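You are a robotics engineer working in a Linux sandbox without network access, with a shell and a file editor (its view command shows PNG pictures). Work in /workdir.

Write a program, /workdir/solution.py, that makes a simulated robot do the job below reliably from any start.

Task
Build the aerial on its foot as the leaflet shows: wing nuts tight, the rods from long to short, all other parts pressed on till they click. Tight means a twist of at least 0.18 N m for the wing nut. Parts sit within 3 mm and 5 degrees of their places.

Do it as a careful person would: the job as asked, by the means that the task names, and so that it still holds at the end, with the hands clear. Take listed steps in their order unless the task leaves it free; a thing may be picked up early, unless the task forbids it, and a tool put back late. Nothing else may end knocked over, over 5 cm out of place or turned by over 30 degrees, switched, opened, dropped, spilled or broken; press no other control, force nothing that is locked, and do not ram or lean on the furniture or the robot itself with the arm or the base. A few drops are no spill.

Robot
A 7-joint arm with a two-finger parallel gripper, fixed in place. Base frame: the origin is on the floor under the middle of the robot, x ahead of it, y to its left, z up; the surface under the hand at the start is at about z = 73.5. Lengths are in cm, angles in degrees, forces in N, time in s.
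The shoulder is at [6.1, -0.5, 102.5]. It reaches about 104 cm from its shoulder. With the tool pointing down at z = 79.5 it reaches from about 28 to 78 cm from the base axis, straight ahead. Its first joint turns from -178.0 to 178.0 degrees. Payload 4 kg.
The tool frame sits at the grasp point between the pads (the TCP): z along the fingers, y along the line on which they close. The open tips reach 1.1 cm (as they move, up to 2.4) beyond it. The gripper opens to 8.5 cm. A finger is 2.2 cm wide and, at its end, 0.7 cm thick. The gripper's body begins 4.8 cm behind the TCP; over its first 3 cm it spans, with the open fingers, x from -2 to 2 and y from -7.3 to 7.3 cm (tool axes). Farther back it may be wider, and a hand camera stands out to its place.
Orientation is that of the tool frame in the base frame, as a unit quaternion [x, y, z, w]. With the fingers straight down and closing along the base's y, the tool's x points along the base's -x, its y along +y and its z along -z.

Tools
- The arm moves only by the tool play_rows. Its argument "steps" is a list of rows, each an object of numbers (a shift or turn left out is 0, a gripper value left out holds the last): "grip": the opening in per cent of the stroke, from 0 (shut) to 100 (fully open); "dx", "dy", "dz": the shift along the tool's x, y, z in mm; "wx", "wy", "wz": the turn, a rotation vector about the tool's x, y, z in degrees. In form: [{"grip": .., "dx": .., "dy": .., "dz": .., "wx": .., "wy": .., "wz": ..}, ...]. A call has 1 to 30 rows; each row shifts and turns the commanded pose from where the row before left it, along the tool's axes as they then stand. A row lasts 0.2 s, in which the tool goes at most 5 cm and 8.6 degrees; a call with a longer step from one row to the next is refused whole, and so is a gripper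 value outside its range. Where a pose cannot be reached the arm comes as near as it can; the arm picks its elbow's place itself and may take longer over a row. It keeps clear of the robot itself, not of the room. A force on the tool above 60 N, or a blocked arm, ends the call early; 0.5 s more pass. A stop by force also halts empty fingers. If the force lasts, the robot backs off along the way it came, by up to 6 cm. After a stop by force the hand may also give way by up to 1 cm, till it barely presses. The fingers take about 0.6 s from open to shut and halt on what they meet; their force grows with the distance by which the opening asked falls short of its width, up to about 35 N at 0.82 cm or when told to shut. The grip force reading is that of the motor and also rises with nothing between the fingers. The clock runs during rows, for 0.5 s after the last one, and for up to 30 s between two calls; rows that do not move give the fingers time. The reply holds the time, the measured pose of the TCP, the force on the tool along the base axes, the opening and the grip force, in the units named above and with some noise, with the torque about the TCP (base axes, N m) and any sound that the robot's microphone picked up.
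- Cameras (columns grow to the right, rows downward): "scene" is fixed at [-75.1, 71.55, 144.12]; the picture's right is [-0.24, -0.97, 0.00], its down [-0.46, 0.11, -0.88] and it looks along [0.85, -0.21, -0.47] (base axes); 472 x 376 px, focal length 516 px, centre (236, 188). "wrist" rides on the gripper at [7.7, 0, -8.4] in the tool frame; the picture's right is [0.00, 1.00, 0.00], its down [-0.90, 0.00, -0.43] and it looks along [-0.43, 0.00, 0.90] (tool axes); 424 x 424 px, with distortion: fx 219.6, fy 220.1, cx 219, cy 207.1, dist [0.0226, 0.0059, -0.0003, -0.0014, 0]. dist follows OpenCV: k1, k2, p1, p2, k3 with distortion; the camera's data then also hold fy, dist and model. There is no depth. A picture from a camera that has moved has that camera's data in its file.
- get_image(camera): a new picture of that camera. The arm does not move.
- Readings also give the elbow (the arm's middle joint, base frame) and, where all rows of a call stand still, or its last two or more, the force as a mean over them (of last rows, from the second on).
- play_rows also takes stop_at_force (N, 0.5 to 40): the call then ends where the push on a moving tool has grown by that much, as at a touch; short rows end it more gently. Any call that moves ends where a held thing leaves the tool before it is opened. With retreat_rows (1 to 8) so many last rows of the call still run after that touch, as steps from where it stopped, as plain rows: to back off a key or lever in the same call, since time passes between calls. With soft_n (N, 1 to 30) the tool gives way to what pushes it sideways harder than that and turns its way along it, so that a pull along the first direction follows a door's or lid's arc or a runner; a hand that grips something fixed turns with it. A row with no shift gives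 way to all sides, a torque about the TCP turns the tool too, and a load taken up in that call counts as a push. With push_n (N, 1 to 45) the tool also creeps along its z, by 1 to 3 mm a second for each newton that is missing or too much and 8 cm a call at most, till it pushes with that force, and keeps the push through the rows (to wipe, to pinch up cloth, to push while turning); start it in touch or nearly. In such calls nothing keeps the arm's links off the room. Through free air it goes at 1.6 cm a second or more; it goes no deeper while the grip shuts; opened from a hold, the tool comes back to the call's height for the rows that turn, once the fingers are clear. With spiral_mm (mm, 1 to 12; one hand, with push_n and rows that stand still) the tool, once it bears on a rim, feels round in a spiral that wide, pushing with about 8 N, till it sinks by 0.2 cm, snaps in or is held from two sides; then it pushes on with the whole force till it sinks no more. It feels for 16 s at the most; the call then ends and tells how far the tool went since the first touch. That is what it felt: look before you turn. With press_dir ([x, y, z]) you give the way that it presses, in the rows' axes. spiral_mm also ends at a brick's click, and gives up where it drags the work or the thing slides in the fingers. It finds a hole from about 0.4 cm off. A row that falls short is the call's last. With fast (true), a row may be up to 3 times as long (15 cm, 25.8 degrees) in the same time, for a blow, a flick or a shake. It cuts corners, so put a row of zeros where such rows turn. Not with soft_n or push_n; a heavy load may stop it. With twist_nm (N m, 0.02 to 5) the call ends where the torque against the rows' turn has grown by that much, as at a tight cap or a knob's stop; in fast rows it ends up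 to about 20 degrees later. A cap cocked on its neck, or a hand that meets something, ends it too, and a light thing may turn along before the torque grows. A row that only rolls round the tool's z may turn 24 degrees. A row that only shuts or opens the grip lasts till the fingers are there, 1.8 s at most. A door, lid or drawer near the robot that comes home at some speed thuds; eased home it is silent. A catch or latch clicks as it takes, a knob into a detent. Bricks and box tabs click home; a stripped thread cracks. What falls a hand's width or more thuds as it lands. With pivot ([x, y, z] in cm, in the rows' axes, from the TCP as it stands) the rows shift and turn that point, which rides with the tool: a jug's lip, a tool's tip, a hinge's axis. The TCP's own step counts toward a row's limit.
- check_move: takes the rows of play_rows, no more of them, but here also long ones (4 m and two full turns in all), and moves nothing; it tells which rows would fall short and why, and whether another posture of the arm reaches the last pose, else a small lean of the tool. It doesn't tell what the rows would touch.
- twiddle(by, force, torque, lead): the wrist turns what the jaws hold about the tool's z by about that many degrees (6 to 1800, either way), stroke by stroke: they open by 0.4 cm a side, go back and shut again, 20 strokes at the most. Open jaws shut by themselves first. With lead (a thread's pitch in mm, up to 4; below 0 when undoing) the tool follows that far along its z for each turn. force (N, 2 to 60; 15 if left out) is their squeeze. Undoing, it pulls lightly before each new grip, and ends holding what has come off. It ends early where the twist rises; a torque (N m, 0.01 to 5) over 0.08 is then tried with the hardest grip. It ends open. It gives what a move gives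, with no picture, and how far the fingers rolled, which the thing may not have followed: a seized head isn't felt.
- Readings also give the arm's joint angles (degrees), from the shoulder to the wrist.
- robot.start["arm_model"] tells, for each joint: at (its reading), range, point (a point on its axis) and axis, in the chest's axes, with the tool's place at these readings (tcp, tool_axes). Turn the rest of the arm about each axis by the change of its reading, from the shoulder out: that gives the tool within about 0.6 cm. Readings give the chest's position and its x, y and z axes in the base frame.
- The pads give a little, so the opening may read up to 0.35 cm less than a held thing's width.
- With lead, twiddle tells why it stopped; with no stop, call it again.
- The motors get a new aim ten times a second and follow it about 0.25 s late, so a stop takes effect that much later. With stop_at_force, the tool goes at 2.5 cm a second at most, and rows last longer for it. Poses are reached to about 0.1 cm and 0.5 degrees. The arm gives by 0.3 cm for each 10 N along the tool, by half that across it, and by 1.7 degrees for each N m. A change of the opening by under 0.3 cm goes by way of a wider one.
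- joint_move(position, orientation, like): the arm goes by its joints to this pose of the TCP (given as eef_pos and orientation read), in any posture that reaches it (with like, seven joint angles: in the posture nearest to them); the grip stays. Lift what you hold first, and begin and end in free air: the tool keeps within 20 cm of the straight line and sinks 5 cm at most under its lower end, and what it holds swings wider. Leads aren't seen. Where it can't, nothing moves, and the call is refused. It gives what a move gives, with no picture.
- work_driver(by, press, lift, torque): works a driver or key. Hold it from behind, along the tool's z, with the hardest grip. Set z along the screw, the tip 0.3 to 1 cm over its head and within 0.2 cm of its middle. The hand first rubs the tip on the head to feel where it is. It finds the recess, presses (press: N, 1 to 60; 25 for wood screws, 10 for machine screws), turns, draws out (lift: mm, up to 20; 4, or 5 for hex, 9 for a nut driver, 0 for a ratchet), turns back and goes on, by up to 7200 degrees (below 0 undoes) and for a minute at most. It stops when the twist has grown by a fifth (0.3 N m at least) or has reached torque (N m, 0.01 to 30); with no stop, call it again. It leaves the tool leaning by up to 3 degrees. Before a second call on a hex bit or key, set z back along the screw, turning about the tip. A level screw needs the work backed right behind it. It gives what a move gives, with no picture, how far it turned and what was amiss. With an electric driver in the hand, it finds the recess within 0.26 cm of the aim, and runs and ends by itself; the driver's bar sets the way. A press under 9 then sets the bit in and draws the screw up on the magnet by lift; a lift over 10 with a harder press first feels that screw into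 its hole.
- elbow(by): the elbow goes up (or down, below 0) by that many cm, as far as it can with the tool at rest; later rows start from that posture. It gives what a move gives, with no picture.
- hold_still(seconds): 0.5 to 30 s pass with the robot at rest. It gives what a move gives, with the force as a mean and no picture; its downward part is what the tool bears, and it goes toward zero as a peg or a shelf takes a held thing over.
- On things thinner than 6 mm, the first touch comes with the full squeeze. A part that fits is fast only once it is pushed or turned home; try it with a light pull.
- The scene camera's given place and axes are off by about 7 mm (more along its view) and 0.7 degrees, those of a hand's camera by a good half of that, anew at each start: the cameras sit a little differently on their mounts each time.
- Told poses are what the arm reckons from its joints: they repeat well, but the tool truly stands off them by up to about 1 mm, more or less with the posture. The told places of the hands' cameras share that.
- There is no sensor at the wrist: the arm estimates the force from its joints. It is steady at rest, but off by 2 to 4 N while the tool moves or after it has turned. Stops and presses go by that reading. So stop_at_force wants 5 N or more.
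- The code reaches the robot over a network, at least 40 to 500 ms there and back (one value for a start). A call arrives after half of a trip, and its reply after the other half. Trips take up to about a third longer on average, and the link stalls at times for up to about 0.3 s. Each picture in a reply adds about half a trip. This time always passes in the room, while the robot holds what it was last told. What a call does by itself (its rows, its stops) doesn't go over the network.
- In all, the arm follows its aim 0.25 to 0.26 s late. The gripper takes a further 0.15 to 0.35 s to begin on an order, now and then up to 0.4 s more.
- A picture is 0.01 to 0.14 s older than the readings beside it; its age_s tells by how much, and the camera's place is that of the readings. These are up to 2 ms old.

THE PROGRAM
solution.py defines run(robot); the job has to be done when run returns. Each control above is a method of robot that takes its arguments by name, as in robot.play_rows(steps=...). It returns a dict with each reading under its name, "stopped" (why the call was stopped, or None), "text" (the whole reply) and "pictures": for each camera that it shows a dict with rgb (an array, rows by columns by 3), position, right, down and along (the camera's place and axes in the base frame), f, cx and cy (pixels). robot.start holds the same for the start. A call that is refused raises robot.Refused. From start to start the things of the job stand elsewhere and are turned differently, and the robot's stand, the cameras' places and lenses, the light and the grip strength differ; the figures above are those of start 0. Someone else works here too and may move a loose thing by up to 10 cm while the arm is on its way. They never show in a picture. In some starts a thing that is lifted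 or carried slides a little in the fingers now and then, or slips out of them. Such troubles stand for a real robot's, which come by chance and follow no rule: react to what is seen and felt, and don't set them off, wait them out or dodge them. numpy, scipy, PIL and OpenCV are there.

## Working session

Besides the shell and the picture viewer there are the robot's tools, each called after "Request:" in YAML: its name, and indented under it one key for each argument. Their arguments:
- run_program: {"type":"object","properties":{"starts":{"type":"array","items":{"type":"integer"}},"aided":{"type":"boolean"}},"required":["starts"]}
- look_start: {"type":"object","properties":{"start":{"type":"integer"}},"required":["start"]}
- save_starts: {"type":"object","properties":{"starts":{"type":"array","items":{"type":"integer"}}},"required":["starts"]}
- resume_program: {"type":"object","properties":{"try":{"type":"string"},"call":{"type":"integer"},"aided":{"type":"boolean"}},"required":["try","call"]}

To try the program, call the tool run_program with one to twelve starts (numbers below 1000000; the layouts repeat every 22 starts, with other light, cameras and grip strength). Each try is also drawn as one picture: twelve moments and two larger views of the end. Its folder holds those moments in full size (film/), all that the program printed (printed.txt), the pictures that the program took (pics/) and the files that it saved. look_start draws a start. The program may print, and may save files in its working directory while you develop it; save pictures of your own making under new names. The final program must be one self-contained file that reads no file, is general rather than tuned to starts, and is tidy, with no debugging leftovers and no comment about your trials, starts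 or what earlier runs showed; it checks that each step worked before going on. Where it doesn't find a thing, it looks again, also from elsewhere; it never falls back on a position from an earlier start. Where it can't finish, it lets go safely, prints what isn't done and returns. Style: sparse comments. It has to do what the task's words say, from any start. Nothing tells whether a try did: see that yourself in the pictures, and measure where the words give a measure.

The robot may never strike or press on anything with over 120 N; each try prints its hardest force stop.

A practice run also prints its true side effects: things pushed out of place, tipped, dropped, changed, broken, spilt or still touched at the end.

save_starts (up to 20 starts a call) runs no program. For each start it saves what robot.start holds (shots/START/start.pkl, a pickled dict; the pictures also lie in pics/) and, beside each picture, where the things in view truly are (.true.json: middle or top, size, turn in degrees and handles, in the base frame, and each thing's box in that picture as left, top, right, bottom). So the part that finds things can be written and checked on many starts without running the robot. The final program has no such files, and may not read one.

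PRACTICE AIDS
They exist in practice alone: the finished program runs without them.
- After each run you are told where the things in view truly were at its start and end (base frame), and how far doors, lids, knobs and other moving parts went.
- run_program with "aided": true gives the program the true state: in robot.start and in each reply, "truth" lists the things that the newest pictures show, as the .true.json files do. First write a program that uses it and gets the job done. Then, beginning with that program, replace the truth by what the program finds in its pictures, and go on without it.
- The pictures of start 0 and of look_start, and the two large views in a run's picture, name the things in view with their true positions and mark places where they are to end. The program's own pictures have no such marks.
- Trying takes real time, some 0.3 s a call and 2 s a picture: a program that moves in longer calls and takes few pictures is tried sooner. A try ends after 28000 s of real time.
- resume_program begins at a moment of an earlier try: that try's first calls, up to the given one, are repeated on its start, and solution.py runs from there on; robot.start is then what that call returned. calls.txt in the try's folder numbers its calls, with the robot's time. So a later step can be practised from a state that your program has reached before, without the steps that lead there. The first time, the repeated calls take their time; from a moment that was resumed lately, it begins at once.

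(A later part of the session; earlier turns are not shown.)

View /workdir/v/a.png

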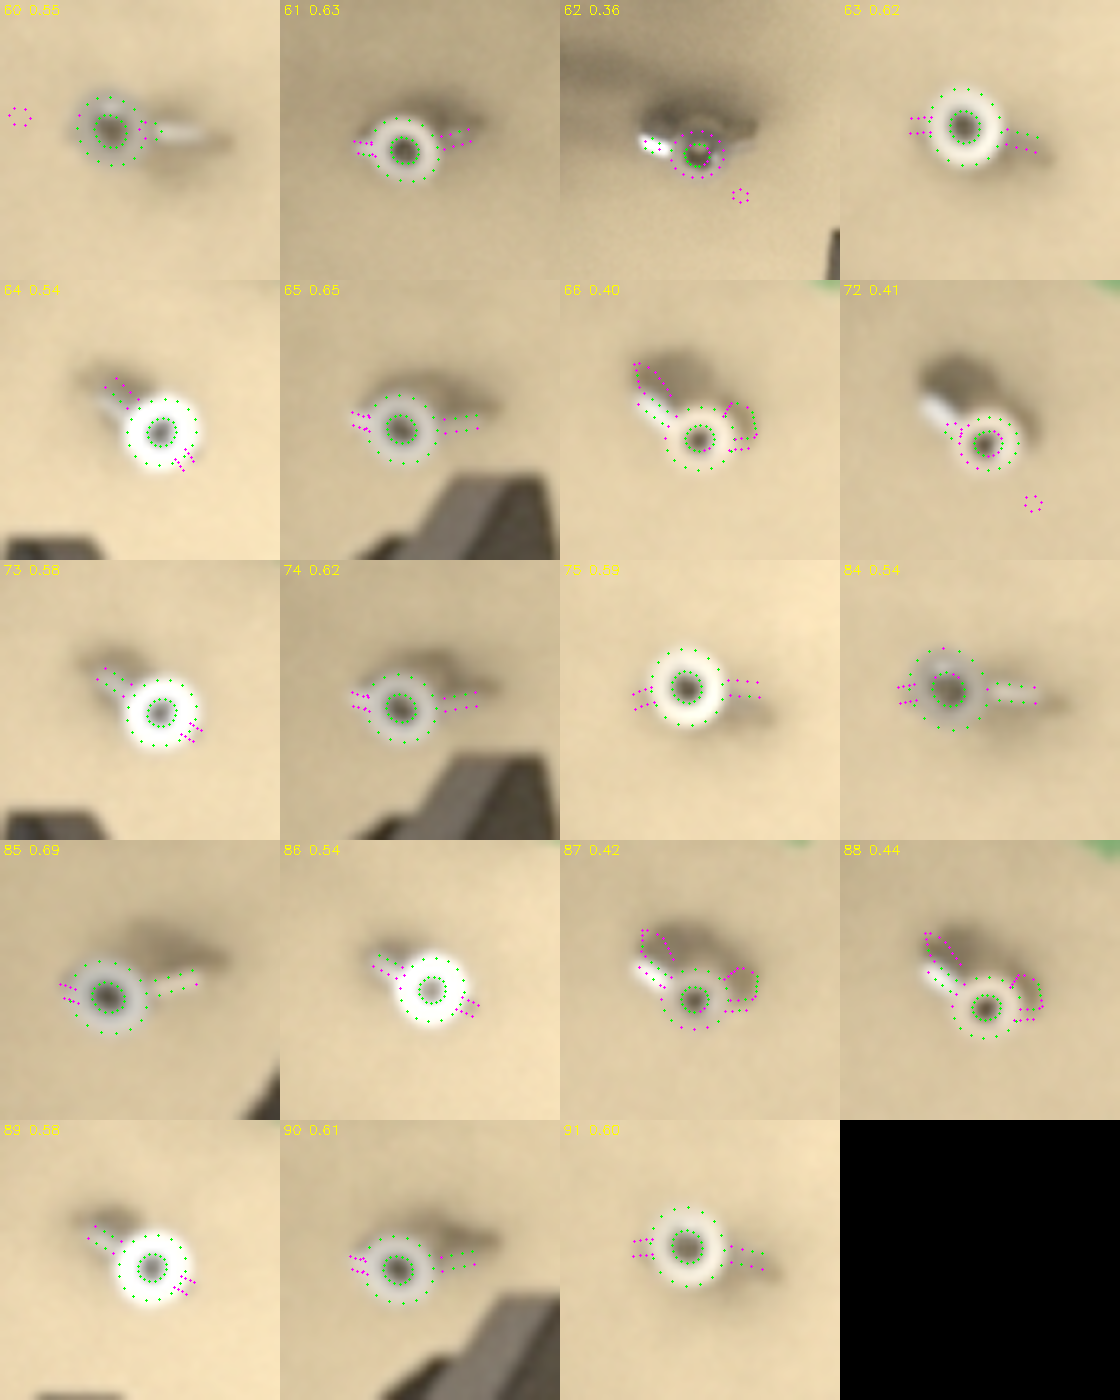

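```bash
cd /workdir && wc -l src/*.py && cat mk.sh && cat src/a_geo.py
```

```text
  271 src/a_geo.py
  276 src/b_see.py
  221 src/c_arm.py
  386 src/d_parts.py
  227 src/e_plan.py
  525 src/f_job.py
   62 src/z_dev.py
 1968 total
#!/bin/sh
# ./mk.sh dev [extra.py] | ./mk.sh final
cd /workdir
if [ "$1" = final ]; then cat src/[a-y]_*.py | grep -v '#DEV' > solution.py; else cat src/[a-z]_*.py $2 > solution.py; fi
python3 -m py_compile solution.py && wc -l solution.py
"""Builds the television aerial on its foot, by the wrist camera and by touch.

Lengths are in cm, angles in degrees. A pose is a 4x4 matrix; a box is the 4x4
matrix that maps the cube [-1, 1]^3 onto it.
"""
import copy
import functools
import itertools

import cv2
import numpy as np
from numpy.linalg import inv, norm
from scipy.spatial.transform import Rotation

X, Y, Z = np.eye(3)
CUBE = np.array(list(itertools.product((-1., 1.), repeat=3)))


def first(items):
    return items[0]


# ---------------------------------------------------------------- geometry

def pose(place=(0, 0, 0), rotation=(0, 0, 0)):
    T = np.eye(4)
    T[:3, :3] = cv2.Rodrigues(np.radians(np.asarray(rotation, float)))[0]
    T[:3, 3] = place
    return T


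def turn(rotation):
    return pose(rotation=rotation)


def frame(place, y, z):
    x, z = unit(np.cross(y, z)), unit(np.array(z))
    return np.r_[np.c_[x, np.cross(z, x), z, place], [[0, 0, 0, 1]]]


def raised(T, height):
    return pose(height * Z) @ T


def moved_to(T, place):
    T = T.copy()
    T[:3, 3] = place
    return T


def apply(T, points):
    return np.asarray(points) @ T[:3, :3].T + T[:3, 3]


def unit(v):
    return v / np.maximum(norm(v, axis=-1, keepdims=True), 1e-9)


def rotation_of(T):
    return Rotation.from_matrix(T[:3, :3]).as_rotvec(degrees=True)


def angle(a, b):
    return np.degrees(np.arctan2(norm(np.cross(a, b)), np.dot(a, b)))


def swing(a, b):
    """The shortest turn from direction a to direction b, as a rotation vector."""
    return unit(np.cross(a, b)) * angle(a, b)


def upended(up):
    """A turn that makes this direction point up."""
    return turn(swing(up, Z) if up[2] > -1 else 180 * Y)


def bearing(v):
    return np.degrees(np.arctan2(v[1], v[0]))


def wrap(a, period=360):
    return (a + period / 2) % period - period / 2


def apart(A, B):
    return norm(A[:3, 3] - B[:3, 3]), norm(rotation_of(inv(A) @ B))


def between(A, B, share):
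    T = A @ turn(rotation_of(inv(A) @ B) * share)
    return moved_to(T, A[:3, 3] + (B[:3, 3] - A[:3, 3]) * share)


def stepped(poses, step, degrees=8):
    way = [poses[0]]
    for A, B in zip(poses, poses[1:]):
        count = int(max(np.divide(apart(A, B), (step, degrees)))) + 1
        way += [between(A, B, (i + 1) / count) for i in range(count)]
    return way


def box(low, high):
    low, high = np.array(low, float), np.array(high, float)
    return pose((low + high) / 2) @ np.diag([*abs(high - low) / 2, 1])


def bar(a, b, half_x, half_y):
    a, b = np.array(a, float), np.array(b, float)
    return pose((a + b) / 2, swing(Z, b - a)) @ np.diag([half_x, half_y, norm(b - a) / 2, 1])


def joined(groups):
    return np.concatenate([np.zeros((0, 4, 4)), *groups])


def cube(point, half):
    return box(point - half, point + half)[None]


def bulky(boxes):
    return boxes[norm(boxes[:, :3, :3], axis=1).min(1) > .3]


def corners(boxes):
    return np.vstack([apply(b, CUBE) for b in boxes])


def crossings(eye, points, boxes):
    """Where each line of sight enters each box: 0 at the eye, 1 at the point, inf if never."""
    B = inv(boxes)
    start = (B[:, :3, :3] @ eye + B[:, :3, 3])[:, :, None]
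    step = B[:, :3, :3] @ (points - eye).T + 1e-12
    a, b = (-1 - start) / step, (1 - start) / step
    near, far = np.minimum(a, b).max(1), np.maximum(a, b).min(1)
    return np.where((near < far) & (far > 0), near, np.inf)


def gap(these, those, most=3.):
    """The clearance between two sets of boxes, by separating axes."""
    spread = [abs(b[:, :3, :3]).sum(2) for b in (these, those)]
    offset = these[:, None, :3, 3] - those[None, :, :3, 3]
    i, j = np.nonzero((abs(offset) - spread[0][:, None] - spread[1][None]).max(2) < most)
    if not len(i):
        return most
    a, b = these[i, :3, :3].swapaxes(1, 2), those[j, :3, :3].swapaxes(1, 2)
    sides = np.concatenate([a, b], 1)
    mixed = np.cross(unit(a)[:, :, None], unit(b)[:, None]).reshape(-1, 9, 3) + 1e-7
    axes = unit(np.concatenate([sides, mixed], 1))
    room = abs(axes @ offset[i, j, :, None])[..., 0] - abs(axes @ sides.swapaxes(1, 2)).sum(2)
    return min(room.max(1).min(), most)


# ---------------------------------------------------------------- shapes

def samples(points, along, face1, face2, radius=0., sharp=False):
    """Rows of edge points. Sharp edges show against their own part too."""
    columns = np.broadcast_arrays(points, along, face1, face2)
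    return np.hstack([*columns, np.tile([radius, sharp], (len(points), 1))])


def spaced(a, b, step):
    count = max(1, round(norm(b - a) / step))
    return a + (b - a) * ((np.arange(count) + .5) / count)[:, None]


def circle(count, axis=Z):
    t = np.arange(count) * 2 * np.pi / count
    return apply(turn(swing(Z, axis)), np.c_[np.cos(t), np.sin(t), 0 * t])


def block(low, high, step=.4, sharp=False):
    B, edges = box(low, high), []
    for d, a, b in ((X, Y, Z), (Y, Z, X), (Z, X, Y)):
        for m, n in itertools.product((a, -a), (b, -b)):
            edges.append(samples(spaced(*apply(B, [m + n - d, m + n + d]), step), d, m, n, 0, sharp))
    return edges, [B]


def tube(path, radius, step=.6, sharp=False, ends=8):
    path, edges, solids = np.array(path, float), [], []
    for a, b in zip(path, path[1:]):
        edges += [samples(spaced(a, b, step), unit(b - a), 0, 0, r, sharp) for r in (radius, -radius)]
        solids.append(bar(a, b, .68 * radius, .68 * radius))
    for end, inner in (path[:2], path[:-3:-1]) if ends else ():
        axis = unit(end - inner)
        out = circle(ends, axis)
        edges.append(samples(end + radius * out, np.cross(axis, out), axis, out, 0, sharp))
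    return edges, solids


def disc(radius, height, count, sharp=False):
    edges, _ = tube([0 * Z, height * Z], radius, sharp=sharp, ends=count)
    slab = box((-.96 * radius, -.26 * radius, 0), (.96 * radius, .26 * radius, height))
    return edges, [turn(a * Z) @ slab for a in range(0, 180, 30)]


def ring(centre, radius, face=Z, count=10):
    out = circle(count, face)
    return [samples(centre + radius * out, np.cross(face, out), face, face, 0, True)], []


def marks(path, face, step):
    path = np.array(path, float)
    return [samples(spaced(a, b, step), unit(b - a), face, face, 0, True) for a, b in zip(path, path[1:])], []


def patch(x0, y0, x1, y1, z, face=Z, step=.4):
    return marks([(x0, y0, z), (x1, y0, z), (x1, y1, z), (x0, y1, z), (x0, y0, z)], face, step)


def bores(places, radius, height):
    return [ring((x, y, z), radius, face) for x, y in places for z, face in ((height, Z), (0, -Z))]


def solid(*boxes):
    return [], list(boxes)


class Shape:
    def __init__(self, *pieces):
        self.edges = np.vstack([e for edges, _ in pieces for e in edges])
        self.solids = np.array([b for _, solids in pieces for b in solids])
        self.corners = corners(self.solids)
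        self.middle = self.solids[0, :3, 3]


SIDES = (-1, 1)
ROD_AXIS, DISC_HEIGHT, BOARD_THICKNESS = 1.55, 1.65, 1.1
STUDS = [(0, -2.5), (0, 2.5)]
WING = (.72, .21), (1.42, .69), (1.48, 1.76), (.99, 1.76), (.61, .91)
BOOM_HOLES = [(u, 0) for u in (-20, -14.2, -8.8, -4.6, -1.1, 1.1, 4.6, 9, 13.4, 17.8)]


def clip_legs(half):
    return [block((-half, s * .8, 0), (half, s * 1.1, .85), .3) for s in SIDES]


def rod_shape(length, ends=8):
    return Shape(block((-.86, -1.41, .88), (.86, 1.41, 2.17), .3), *clip_legs(.86),
                 tube([(0, s * (length / 2 - .04), ROD_AXIS) for s in SIDES], .31, ends=ends))


def loop_path(side):
    t = np.linspace(0, np.pi, 9)
    bend = np.c_[1.4 * np.cos(t), side * (9.2 + 1.4 * np.sin(t)), 1.22 + 0 * t]
    return [(1.4, side * 2.4, 1.22), *bend, (-1.4, side * 2.4, 1.22)]


BOARD = Shape(block((-43, -19, -BOARD_THICKNESS), (43, 19, 0), 2, True))
FOOT = Shape(disc(6.78, 1., 64), patch(-1.7, -3.4, 1.7, 3.4, 6.6),
             solid(*disc(5.5, DISC_HEIGHT, 0)[1], box((-1, -1, 1), (1, 1, 6)), box((-1.7, -3.4, 5.9), (1.7, 3.4, 6.6))),
             *[tube([(x, y, 6.6), (x, y, 10.8)], .29, .3, True) for x, y in STUDS])
SADDLE = Shape(block((-1.8, -3.5, 0), (1.8, 3.5, .8), sharp=True), *bores(STUDS, .34, .8),
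               solid(box((-1.35, -.25, .8), (1.35, .25, 1.5))))
BOOM = Shape(block((-22.07, -.75, 0), (19.93, .75, 1.5), 1.5, True), *bores(BOOM_HOLES, .3, 1.5),
             patch(19.3, -.75, 19.93, .75, 1.5), patch(-22.07, -.75, -21.44, .75, 1.5))
PLATE = Shape(block((-1.1, -3.5, 0), (1.1, 3.5, .9), sharp=True), *bores(STUDS, .33, .9))
NUT_BODY = solid(box((-.42, -.42, 0), (.42, .42, .95)), box((-.2, -.73, 0), (.2, .73, .1)),
                 *[box((s * 1.04, -.15, .7), (s * 1.45, .15, 1.78)) for s in SIDES])
NUT = Shape(NUT_BODY, *[ring(.95 * Z, r, count=16) for r in (.31, .65)],
            *[patch(s * 1.04, -.15, s * 1.45, .15, 1.78, step=.2) for s in SIDES])
FALLEN_NUT = Shape(NUT_BODY, *[ring(0 * Z, r, -Z, 16) for r in (.31, .75)],
                   *[marks([(s * x, f * .15, z) for x, z in path], face, .2)
                     for s in SIDES for f in SIDES for path, face in ((WING, f * Y), (WING[:2], -Z))])
DIPOLE = Shape(block((-1.8, -2.3, .85), (1.8, 2.3, 2.5), sharp=True), *clip_legs(1.8),
               patch(-1, -1.5, 1, 1.5, 2.5), *[tube(loop_path(s), .3, ends=0) for s in SIDES])
ROD_GAUGE = Shape(solid(box((-.86, -1.41, 0), (.86, 1.41, 2.17))),
                  tube([(0, s * 12.5, ROD_AXIS) for s in SIDES], .31, .25, ends=0))
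BALUN = Shape(block((-.95, -1.45, 0), (.95, 1.45, 2), .3),
              *[patch(s * .27, -.7, s * .55, .7, 2, step=.3) for s in SIDES])
COVER = Shape(block((-1.8, -2.3, 0), (1.8, 2.3, 1.4)), patch(-1.05, -1.55, 1.05, 1.55, 0, -Z))
```

```bash
cd /workdir && cat src/b_see.py src/c_arm.py
```

```text
# ---------------------------------------------------------------- pictures

class Camera:
    """What is learned about the wrist camera: its true seat and the board's colour."""

    def __init__(self):
        self.seat = np.zeros(6)
        self.white = np.array([165., 145., 110.], np.float32)


def tones(rgb, light):
    """Brightness, blueness and greenness; on the board the last two are 0 in any shade."""
    r, g, b = np.moveaxis(rgb, -1, 0)
    return np.stack([(r + g + b) / 3, b - r, 1.2 * g - .6 * (r + b)], -1) / (light[..., None] + .1)


def blur(image, sigma):
    return cv2.GaussianBlur(image, (0, 0), sigma)


def sample(image, pixels, mode=cv2.INTER_LINEAR):
    pixels = pixels.astype(np.float32)
    return cv2.remap(image, pixels[..., 0], pixels[..., 1], mode, borderMode=cv2.BORDER_REPLICATE)


def told_place(picture):
    return frame(picture['position'], picture['down'], picture['along'])


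class Shot:
    def __init__(self, picture, camera, tool, hand, carried=()):
        self.camera, self.tool, self.hand = camera, tool, hand
        self.in_front = tool @ joined([hand, *carried])
        self.focal = np.array([picture['f'], picture.get('fy', picture['f'])])
        self.centre = np.array([picture['cx'], picture['cy']])
        self.size = np.array(picture['rgb'].shape[1::-1])
        K = np.r_[np.c_[np.diag(self.focal), self.centre], [Z]]
        lens = np.array(picture.get('dist', np.zeros(5)), float)
        maps = cv2.initUndistortRectifyMap(K, lens, None, K, tuple(self.size), cv2.CV_32FC1)
        self.rgb = sample(picture['rgb'].astype(np.float32), np.dstack(maps), cv2.INTER_CUBIC).clip(0)
        self.told, self._grain = told_place(picture), None

    def in_tool_frame(self):
        other = copy.copy(self)
        other.told, other.in_front = inv(self.tool) @ self.told, self.hand
        return other

    @property
    def place(self):
        return self.told @ pose(self.camera.seat[:3], self.camera.seat[3:])

    def project(self, points, place=None):
        q = apply(inv(self.place if place is None else place), points)
        return q[..., :2] / np.maximum(q[..., 2:], .1) * self.focal + self.centre

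    def sees(self, points, blockers=()):
        pixels = self.project(points)
        seen = ((pixels > 8) & (pixels < self.size - 9)).all(1)
        boxes = joined([self.in_front, *blockers])
        seen[seen] = (crossings(self.place[:3, 3], points[seen], boxes) > .995).all(0)
        return seen

    def at_height(self, point, z):
        eye = self.place[:3, 3]
        return eye + (point - eye) * (z - eye[2]) / (point[2] - eye[2])

    def from_above(self, z, half, step):
        """Points of the level plane at z round the camera's aim, and the tones seen there."""
        centre = self.at_height(apply(self.place, Z - .2 * Y), z)
        u, v = np.meshgrid(*[np.arange(-half, half, step)] * 2)
        points = centre + np.stack([u, v, 0 * u], -1)
        rgb = sample(self.rgb, self.project(points)) / self.camera.white
        tone = tones(rgb, rgb.mean(2))
        tone[..., 0] = np.log(rgb.mean(2) + .1)
        return points, tone

    @property
    def grain(self):
        """Edge direction at each pixel, as a doubled angle of length 0 to 1."""
        if self._grain is None:
            rgb = blur(self.rgb, .9) / self.camera.white
            tone = tones(rgb, rgb.mean(2))
            tone[..., 0] = .25 * np.log(rgb.mean(2) + .1)
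            gy, gx = np.gradient(tone, axis=(0, 1))
            self._grain = ((gx + 1j * gy) ** 2).sum(2) / ((gx * gx + gy * gy).sum(2) + .035 ** 2)
        return self._grain


def on_face(edges):
    """Which edge points belong to tubes or to marks on a face, rather than to corners."""
    return (edges[:, 6:9] == edges[:, 9:12]).all(1)


class Outline:
    """The edge points of a shape that a shot shows, with their pixels and normals."""

    def __init__(self, shape, T, shot, blockers=()):
        e = shape.edges
        eye = apply(inv(T), shot.place[:3, 3])
        ray = eye - e[:, :3]
        end_on, *facing = [(e[:, k:k + 3] * unit(ray)).sum(1) for k in (3, 6, 9)]
        inner = (e[:, 13] > 0) & (np.minimum(*facing) > np.where(on_face(e), .3, .12))
        keep = ((facing[0] * facing[1] < 0) | inner | (e[:, 12] != 0)) & (abs(end_on) < .97)
        e, ray = e[keep], ray[keep]
        points = e[:, :3] + e[:, 12:13] * unit(np.cross(e[:, 3:6], ray))
        own = crossings(eye, points + .03 * (e[:, 6:9] + e[:, 9:12]), shape.solids).min(0)
        keep = np.where(e[:, 13] > 0, own > 1, np.isinf(own))
        whole = max(keep.sum(), 1)
        keep[keep] = shot.sees(apply(T, points[keep]), blockers)
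        self.shot, self.share = shot, keep.sum() / whole
        self.points, e = points[keep], e[keep]
        self.shiny = (e[:, 12] != 0) & (e[:, 13] == 0)
        self.detail, self.crosswise = on_face(e), abs(e[:, 4]) < .5
        self.pixels = shot.project(apply(T, self.points))
        self.along = unit(shot.project(apply(T, self.points + .01 * e[:, 3:6])) - self.pixels)
        self.normals = self.along[:, ::-1] * (-1, 1)

    def slide(self, reach):
        """The best match over shifts of the whole outline, and that shift in pixels."""
        if len(self.points) < 8:
            return -1., np.zeros(2)
        steps = np.linspace(-reach, reach, 2 * int(reach / 1.5) + 3)
        shifts = np.stack(np.meshgrid(steps, steps), -1).reshape(-1, 2)
        at = np.clip(np.rint(self.pixels + shifts[:, None]).astype(int), 0, self.shot.size - 1)
        match = (self.shot.grain[at[..., 1], at[..., 0]] @ (self.normals @ (1, -1j)) ** 2).real
        return match.max() / (len(self.points) + 8), shifts[match.argmax()]

    def measure(self, reach):
        """Finds the picture's edge near each point: how far off it is and how clear."""
        if not len(self.points):
            self.offset = self.weight = self.support = np.zeros(0)
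            return self
        t = np.arange(-reach - 1.5, reach + 1.6, .5)
        line = self.pixels[:, None] + t[:, None] * self.normals[:, None]
        rgb = np.array([sample(self.shot.rgb, line + s * self.along[:, None], cv2.INTER_CUBIC)
                        for s in (-1, 0, 1)]).clip(0) / self.shot.camera.white
        light = rgb.mean((0, 2, 3))
        tone = tones(rgb, np.where(self.shiny[:, None], rgb.mean(3), light[:, None])) * (.6, 1, 1)
        across = (tone[:, :, 4:] - tone[:, :, :-4]).mean(0)
        step, t = norm(across, axis=2), t[3:-3]
        peak = (step[:, 1:-1] >= step[:, 2:]) & (step[:, 1:-1] >= step[:, :-2])
        k = (step[:, 1:-1] * peak * np.exp(-(t / reach) ** 2)).argmax(1)
        i = np.arange(len(k))
        a, b, c = step[i, k], step[i, k + 1], step[i, k + 2]
        along = np.mean([tone[2, i, k + j] - tone[0, i, k + j] for j in (1, 3, 5)], 0)
        skew = (along * across[i, k + 1]).sum(1) / (b * b + 1e-9)
        faint = np.where(self.shiny, .025, .055) + .022 / (light + .1)
        self.offset = t[k] + .25 * np.clip((a - c) / np.minimum(a - 2 * b + c, -1e-6), -1, 1)
        self.weight = peak[i, k] * b ** 3 / (b ** 3 + faint ** 3) / (1 + (skew / .45) ** 4)
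        self.support = self.weight * np.exp(-.5 * (self.offset / .9) ** 2)
        return self

    def slopes(self, project):
        """How the points move across their edges with each of project's six arguments."""
        base = project(np.zeros(6))
        return np.stack([((project(1e-3 * d) - base) * self.normals).sum(1) * 1e3 for d in np.eye(6)], 1)


def nudged(T, x, pivot):
    """T shifted by x[:3] and turned by x[3:] about the pivot, along the pivot's axes."""
    return pivot @ pose(x[:3], x[3:]) @ inv(pivot) @ T


def robust_step(slopes, offset, weight, x, slack, scale):
    step = np.zeros(len(x))
    for _ in range(5):
        w = weight / (1 + ((offset - slopes @ step) / scale) ** 2)
        step = np.linalg.solve((slopes.T * w) @ slopes + np.diag(slack ** -2.),
                               slopes.T @ (w * offset) - x / slack ** 2)
    return step


FLAT = np.array([2, 2, .01, .03, .03, 20])
LEVEL = np.array([2, 2, .3, .03, .03, 20])
FREE = np.array([2, 2, .5, 8, 8, 20])


class Fit:
    """Fits a shape to its edges in some shots. slack says how far the guess may be off."""

    def __init__(self, shape, guess, shots, slack=FLAT, blockers=(), reaches=(4, 3, 2, 2), axes=None):
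        pivot = moved_to(np.eye(4) if axes is None else axes, apply(guess, shape.middle))
        x, T = np.zeros(6), guess
        for reach in reaches:
            lines = [Outline(shape, T, s, blockers).measure(reach) for s in shots]
            slopes = [o.slopes(lambda d: o.shot.project(apply(nudged(guess, x + d, pivot), o.points)))
                      for o in lines]
            x = x + robust_step(np.vstack(slopes), np.hstack([o.offset for o in lines]),
                                np.hstack([o.weight for o in lines]), x, slack, reach / 4)
            T = nudged(guess, x, pivot)
        self.lines = [Outline(shape, T, s, blockers).measure(2) for s in shots]
        self.pose, self.slack, self.share = T, slack, sum(o.share for o in self.lines)
        support = np.hstack([o.support for o in self.lines])
        detail, crosswise = np.hstack([(o.detail, o.crosswise) for o in self.lines])
        groups = [g for g in (support[detail], support[~detail]) if len(g) > 7] or [support]
        *both, self.crosswise = [g.sum() / (len(g) + 3) for g in (*groups, support[crosswise])]
        self.score = np.prod(both) ** (1 / len(both))
        # For choosing between ways to lie: marks that show count in favour, missing ones against.
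        self.rank = both[-1] + .5 * (support[detail] - .25).sum() / (detail.sum() + 8)


def slid(shape, T, shot, reach, blockers=()):
    """The match and pose of a shape after its best level shift of up to reach."""
    outline = Outline(shape, T, shot, blockers)
    middle = apply(T, outline.points.mean(0) if len(outline.points) else shape.middle)
    depth = max(apply(inv(shot.place), middle)[2], 5)
    match, shift = outline.slide(reach * shot.focal[0] / depth)
    there = shot.at_height(middle + shot.place[:3, :2] @ (shift / shot.focal * depth), middle[2])
    return match, pose(there - middle) @ T


def lifted(shape, T, shot, height):
    """T, moved up by this height along the shot's line of sight."""
    middle = apply(T, shape.middle)
    return pose(shot.at_height(middle, middle[2] + height) - middle) @ T


def ranged(shape, T, shots, blockers):
    """T, moved along the first shot's line of sight to where the others see the shape too."""
    poses = [lifted(shape, T, shots[0], height) for height in np.linspace(-2.4, 2.4, 17)] if shots[1:] else [T]
    return max(poses, key=lambda P: sum(max(Outline(shape, P, s, blockers).slide(1)[0], .15) for s in shots)
               - .03 * apart(P, T)[0])


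def calibrate(camera, T, lines):
    """Adjusts the camera's seat till all outlines of one level thing agree on its pose."""
    x, pivot = np.r_[camera.seat, np.zeros(6)], pose(T[:3, 3])
    for scale in (8, 3, 1, .5):
        slopes, offsets = [], []
        for o in lines:
            points = apply(nudged(T, x[6:], pivot), o.points)
            by_seat = o.slopes(lambda d: o.shot.project(points, o.shot.place @ pose(d[:3], d[3:])))
            by_pose = o.slopes(lambda d: o.shot.project(apply(nudged(T, x[6:] + d, pivot), o.points)))
            slopes.append(np.c_[by_seat, by_pose])
            offsets.append(o.offset + ((o.pixels - o.shot.project(points)) * o.normals).sum(1))
        x = x + robust_step(np.vstack(slopes), np.hstack(offsets), np.hstack([o.weight for o in lines]),
                            x, np.r_[[.4] * 6, FLAT], scale)
        camera.seat = x[:6]
    return nudged(T, x[6:], pivot)


def calibrated_foot(camera, T, shots):
    for _ in range(2):
        fits = [Fit(FOOT, slid(FOOT, T, s, 1.5)[1], [s], LEVEL) for s in shots]
        log('cal', *[f.score for f in fits]) #DEV
        lines = [f.lines[0] for f in fits if f.score > .45]
        if len(lines) < len(shots) - 1:
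            raise Trouble('the foot is not seen clearly from all sides')
        T = calibrate(camera, T, lines)
    return T


# Blobs that hint at a part: weights of the three tones, radius, least strength.
BLUE = (0, 1, 0), 2.3, .15
ORANGE = (0, -1, 0), 1.6, .1
GREEN = (0, 0, 1), 1.1, .06
RED = (0, -.5, -1), .5, .1
BLACK = (-1, .5, 0), 1., .1
HOLE = (-1, 0, 0), .24, .07
PALE = (0, 1, 0), 1.5, .025
STEEL = (0, 1, 0), .55, .02
GREY = (0, 1, 0), 1.2, .008
DISC = (-1, 1, 0), 5.5, .1


def blobs(shot, cue, z):
    """Where a shot shows such blobs, as points at height z."""
    weights, radius, least = cue
    step = min(radius / 2, .4)
    points, tone = shot.from_above(z, 1.2 * (shot.place[2, 3] - z), step)
    smooth = blur(tone @ np.float32(weights), radius / step)
    (yy, yx), (_, xx) = [np.gradient(g * (radius / step) ** 2) for g in np.gradient(smooth)]
    strength = np.sqrt(np.maximum(xx * yy - yx ** 2, 0)) * (xx < 0)
    return points[(strength > least) & (strength == cv2.dilate(strength, np.ones((7, 7))))]


# ---------------------------------------------------------------- arm

WRIST, REACH, FULL_OPEN, AWAY_FROM_MAST = 31, 72.5, 8.5, 112


class Trouble(Exception):
    """A step did not work out."""


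class Refusal(Trouble):
    """The robot declined a move."""


def tip(width):
    """How far the fingertips reach beyond the TCP at this opening."""
    return np.sqrt(5.7 ** 2 - (width / 2 - .6) ** 2) - 3.3


@functools.lru_cache
def hand_boxes(width):
    """Pads, links, body, wrist and cameras, in the tool frame."""
    w, t = width / 2, tip(width)
    boxes = [box((-1.1, s * w, t - 3.8), (1.1, s * (w + .72), t)) for s in SIDES]
    for s in SIDES:
        knuckle = (0, s * (5.6 + .16 * w), -6.4 - .56 * w)
        boxes += [box((-.8, s * (w + .7), t - 5), (.8, s * (w + 1.45), t - 1)),
                  bar((0, s * (w + 1.6), t - 4.7), knuckle, 1.4, .75),
                  bar((0, s * (w + .7), t - 4), (0, s * 1.3, -7.7), 1.95, .55)]
    return np.array(boxes + [box((-2, -6.3 - .24 * w, -9.5), (2, 6.3 + .24 * w, -5.8)),
                             box((-2, -3, -7), (2, 3, -4.8)),
                             box((-3.8, -4.2, -14), (3.8, 4.2, -7.5)),
                             box((-4.6, -4.6, -36), (4.6, 4.6, -14)),
                             box((4, -4.7, -17.5), (8, 4.7, -13.5)),
                             pose((7.7, 0, -8.5), -25.5 * Y) @ box((-4.5, -2.2, -3), (2.2, 2.2, .4))])


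def pointing_down(place, yaw, pitch=0):
    """A tool pose whose camera looks towards yaw."""
    return pose(place, yaw * Z) @ turn((180 - pitch) * Y)


class Arm:
    def __init__(self, robot):
        self.robot, self.reading = robot, robot.start
        self.snaps = self.pops = 0
        self.camera, self.barred = Camera(), []
        model = robot.start['arm_model']
        chest = frame(robot.start['chest position'], *robot.start['chest axes'][1:])
        self.zero = np.array(model['at'])
        self.limits = np.transpose(model['range']) - np.outer(SIDES, (14, 8, 14, 4, 14, 6, 15))
        self.limits[:, 0] = -AWAY_FROM_MAST, AWAY_FROM_MAST
        self.hinges = apply(chest, model['point'])
        self.axes = unit(model['axis'] @ chest[:3, :3].T)
        self.tool_at_zero = chest @ frame(model['tcp'], *model['tool_axes'][1:])
        self.shoulder = np.r_[self.hinges[0, :2], self.hinges[1, 2]]
        self.aim = self.pose
        self.eye = inv(self.pose) @ told_place(robot.start['pictures']['wrist'])

    @property
    def pose(self):
        return pose(self.reading['eef_pos'], Rotation.from_quat(self.reading['orientation']).as_rotvec(degrees=True))

    @property
    def width(self):
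        return self.reading['width']

    @property
    def squeeze(self):
        return self.reading['gripper_force']

    @property
    def joints(self):
        return np.array(self.reading['joint angles'])

    @property
    def wound(self):
        """How far a tool that points down is turned anticlockwise from having its camera on the far side."""
        return wrap(bearing(self.pose[:3, 0]) - bearing(self.wrist(self.pose)))

    def forward(self, joints):
        """The tool's pose at these joint angles, and the Jacobian there."""
        T, hinges, axes = np.eye(4), [], []
        for hinge, axis, by in zip(self.hinges, self.axes, joints - self.zero):
            hinges.append(apply(T, hinge))
            axes.append(T[:3, :3] @ axis)
            about = turn(by * axis)
            T = T @ moved_to(about, hinge - apply(about, hinge))
        T = T @ self.tool_at_zero
        return T, np.c_[np.cross(axes, T[:3, 3] - hinges), 30 * np.array(axes)].T

    def solve(self, T, joints):
        """Joint angles for T that keep the third one as given."""
        for _ in range(25):
            now, jacobian = self.forward(joints)
            error = np.r_[T[:3, 3] - now[:3, 3], 30 * np.radians(rotation_of(T @ inv(now)))]
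            if norm(error) < .05:
                return wrap(joints)
            jacobian[:, 2] = 0
            step = np.degrees(jacobian.T @ np.linalg.solve(jacobian @ jacobian.T + np.eye(6), error))
            joints = joints + step * min(1, 25 / abs(step).max())
        return None

    def wrist(self, T):
        return T[:3, 3] - WRIST * T[:3, 2] - self.shoulder

    def reaches(self, T):
        wrist = self.wrist(T)
        return norm(wrist) < REACH and norm(wrist[:2]) > 26

    def pulled_in(self, T):
        """T, moved towards the robot as far as its reach demands."""
        wrist = self.wrist(T)
        excess = norm(wrist[:2]) - np.sqrt((REACH - .7) ** 2 - wrist[2] ** 2)
        return pose(-max(excess, 0) * unit(wrist * (1, 1, 0))) @ T

    def posture(self, T):
        """Joint angles for T with the elbow up and the joints clear of their stops, or None."""
        heading, options = bearing(self.wrist(T)), []
        for third in (0, -15, 15, -30, 30, -45, 45):
            joints = self.solve(T, np.array([heading, 40, third, 80, 0, 60, bearing(T[:3, 0]) - heading]))
            spare = -1 if joints is None else np.minimum(joints - self.limits[0], self.limits[1] - joints).min()
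            if spare > 0 and self.allows(joints):
                options.append((abs(third) - 3 * min(spare, 8), joints))
            if spare > 8 and options:
                break
        return min(options, key=first, default=(0, None))[1]

    def allows(self, joints):
        at_mast = joints[1] < 46 and joints[0] > 84 + .3 * joints[1]
        return not at_mast and all(abs(joints - q).max() > 12 for q in self.barred)

    def listen(self, reply):
        heard = str(reply.get('heard', ''))
        self.snaps += heard.count('snap')
        self.pops += heard.count('pop')
        return reply

    def call(self, name, **arguments):
        """Runs one of the robot's controls and returns why it stopped, if it did."""
        try:
            self.reading = self.listen(getattr(self.robot, name)(**arguments))
        except self.robot.Refused as why:
            raise Refusal(f'a move was refused ({why})') from None
        return self.reading['stopped']

    def play(self, way, **options):
        """Plays the rows that lead through these poses and returns why it stopped, if it did."""
        steps = [inv(A) @ B for A, B in zip(way, way[1:])]
        rows = [dict(zip(('dx', 'dy', 'dz', 'wx', 'wy', 'wz'), np.r_[10 * D[:3, 3], rotation_of(D)].tolist()))
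                for D in steps]
        for i in range(0, len(rows), 30):
            stopped = self.call('play_rows', steps=rows[i:i + 30], **options)
            if stopped:
                break
        self.aim = self.pose if stopped or apart(self.pose, way[-1])[0] > 1 else way[-1]
        return stopped

    def go(self, *poses, step=3.5):
        stopped = self.play(stepped([self.aim, *poses], step))
        if stopped or apart(self.pose, poses[-1])[0] > 1:
            raise Trouble(stopped or 'a move fell short')

    def roll(self, degrees, place, step=22.6, **options):
        """Rolls the tool about its fingers on its way to a place."""
        T, shares = self.aim, np.linspace(0, 1, int(abs(degrees) / step) + 2)
        return self.play([pose(s * (place - T[:3, 3])) @ T @ turn(s * degrees * Z) for s in shares], **options)

    def jump(self, T, joints):
        """Goes to T by the joints, in stages where the tool would stray far, and by rows where that is refused."""
        halfway = (self.joints + joints) / 2
        middle = self.forward(halfway)[0]
        if apart(middle, between(self.pose, T, .5))[0] > 14 or middle[2, 3] < min(self.pose[2, 3], T[2, 3]) - 3:
            self.jump(middle, halfway)
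            return self.jump(T, joints)
        try:
            stopped = self.call('joint_move', position=T[:3, 3].tolist(), like=joints.tolist(),
                                orientation=Rotation.from_matrix(T[:3, :3]).as_quat().tolist())
        except Refusal:
            log('refused', self.joints, joints) #DEV
            self.barred = [joints, *self.barred[:5]]
            return self.go(*[self.forward(q)[0] for q in np.linspace(self.joints, joints, 8)[1:-1]], T)
        self.aim = self.pose if stopped else T
        if stopped:
            raise Trouble(stopped)

    def feel(self, shift, step=.1):
        """Shifts the tool till it meets something; returns the way that is left."""
        way, end, before, snaps = unit(shift), pose(shift) @ self.aim, np.inf, self.snaps
        while True:
            stopped = self.play(stepped([self.aim, end], step), stop_at_force=5.5 + 5 * step)
            left = (end - self.pose)[:3, 3] @ way
            if not stopped:
                return left
            if 'as much as was asked' not in stopped:
                raise Trouble(stopped)
            self.aim = pose(-left * way) @ end
            # The force reading is noisy, so only a second stop at the same place counts.
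            if left > before - .04 or left < .02 or self.snaps > snaps:
                return left
            before = left

    def sink(self, height, step=.1):
        return self.feel((height - self.aim[2, 3]) * Z, step)

    def grip(self, width):
        """Orders this opening, waits till the fingers stand and returns the opening reached."""
        before = np.inf
        for _ in range(4):
            self.call('play_rows', steps=[{'grip': float(min(100 * width / FULL_OPEN, 100))}])
            squeezing = width < self.width and self.squeeze > 12
            if abs(self.width - width) < .08 or abs(self.width - before) < .03 or squeezing:
                break
            before = self.width
        return self.width

    def shot(self, carried=()):
        picture = self.listen(self.robot.get_image(camera='wrist'))['pictures']['wrist']
        tool = told_place(picture) @ inv(self.eye)
        return Shot(picture, self.camera, tool, hand_boxes(self.width)[:-3], [p.boxes for p in carried])
```

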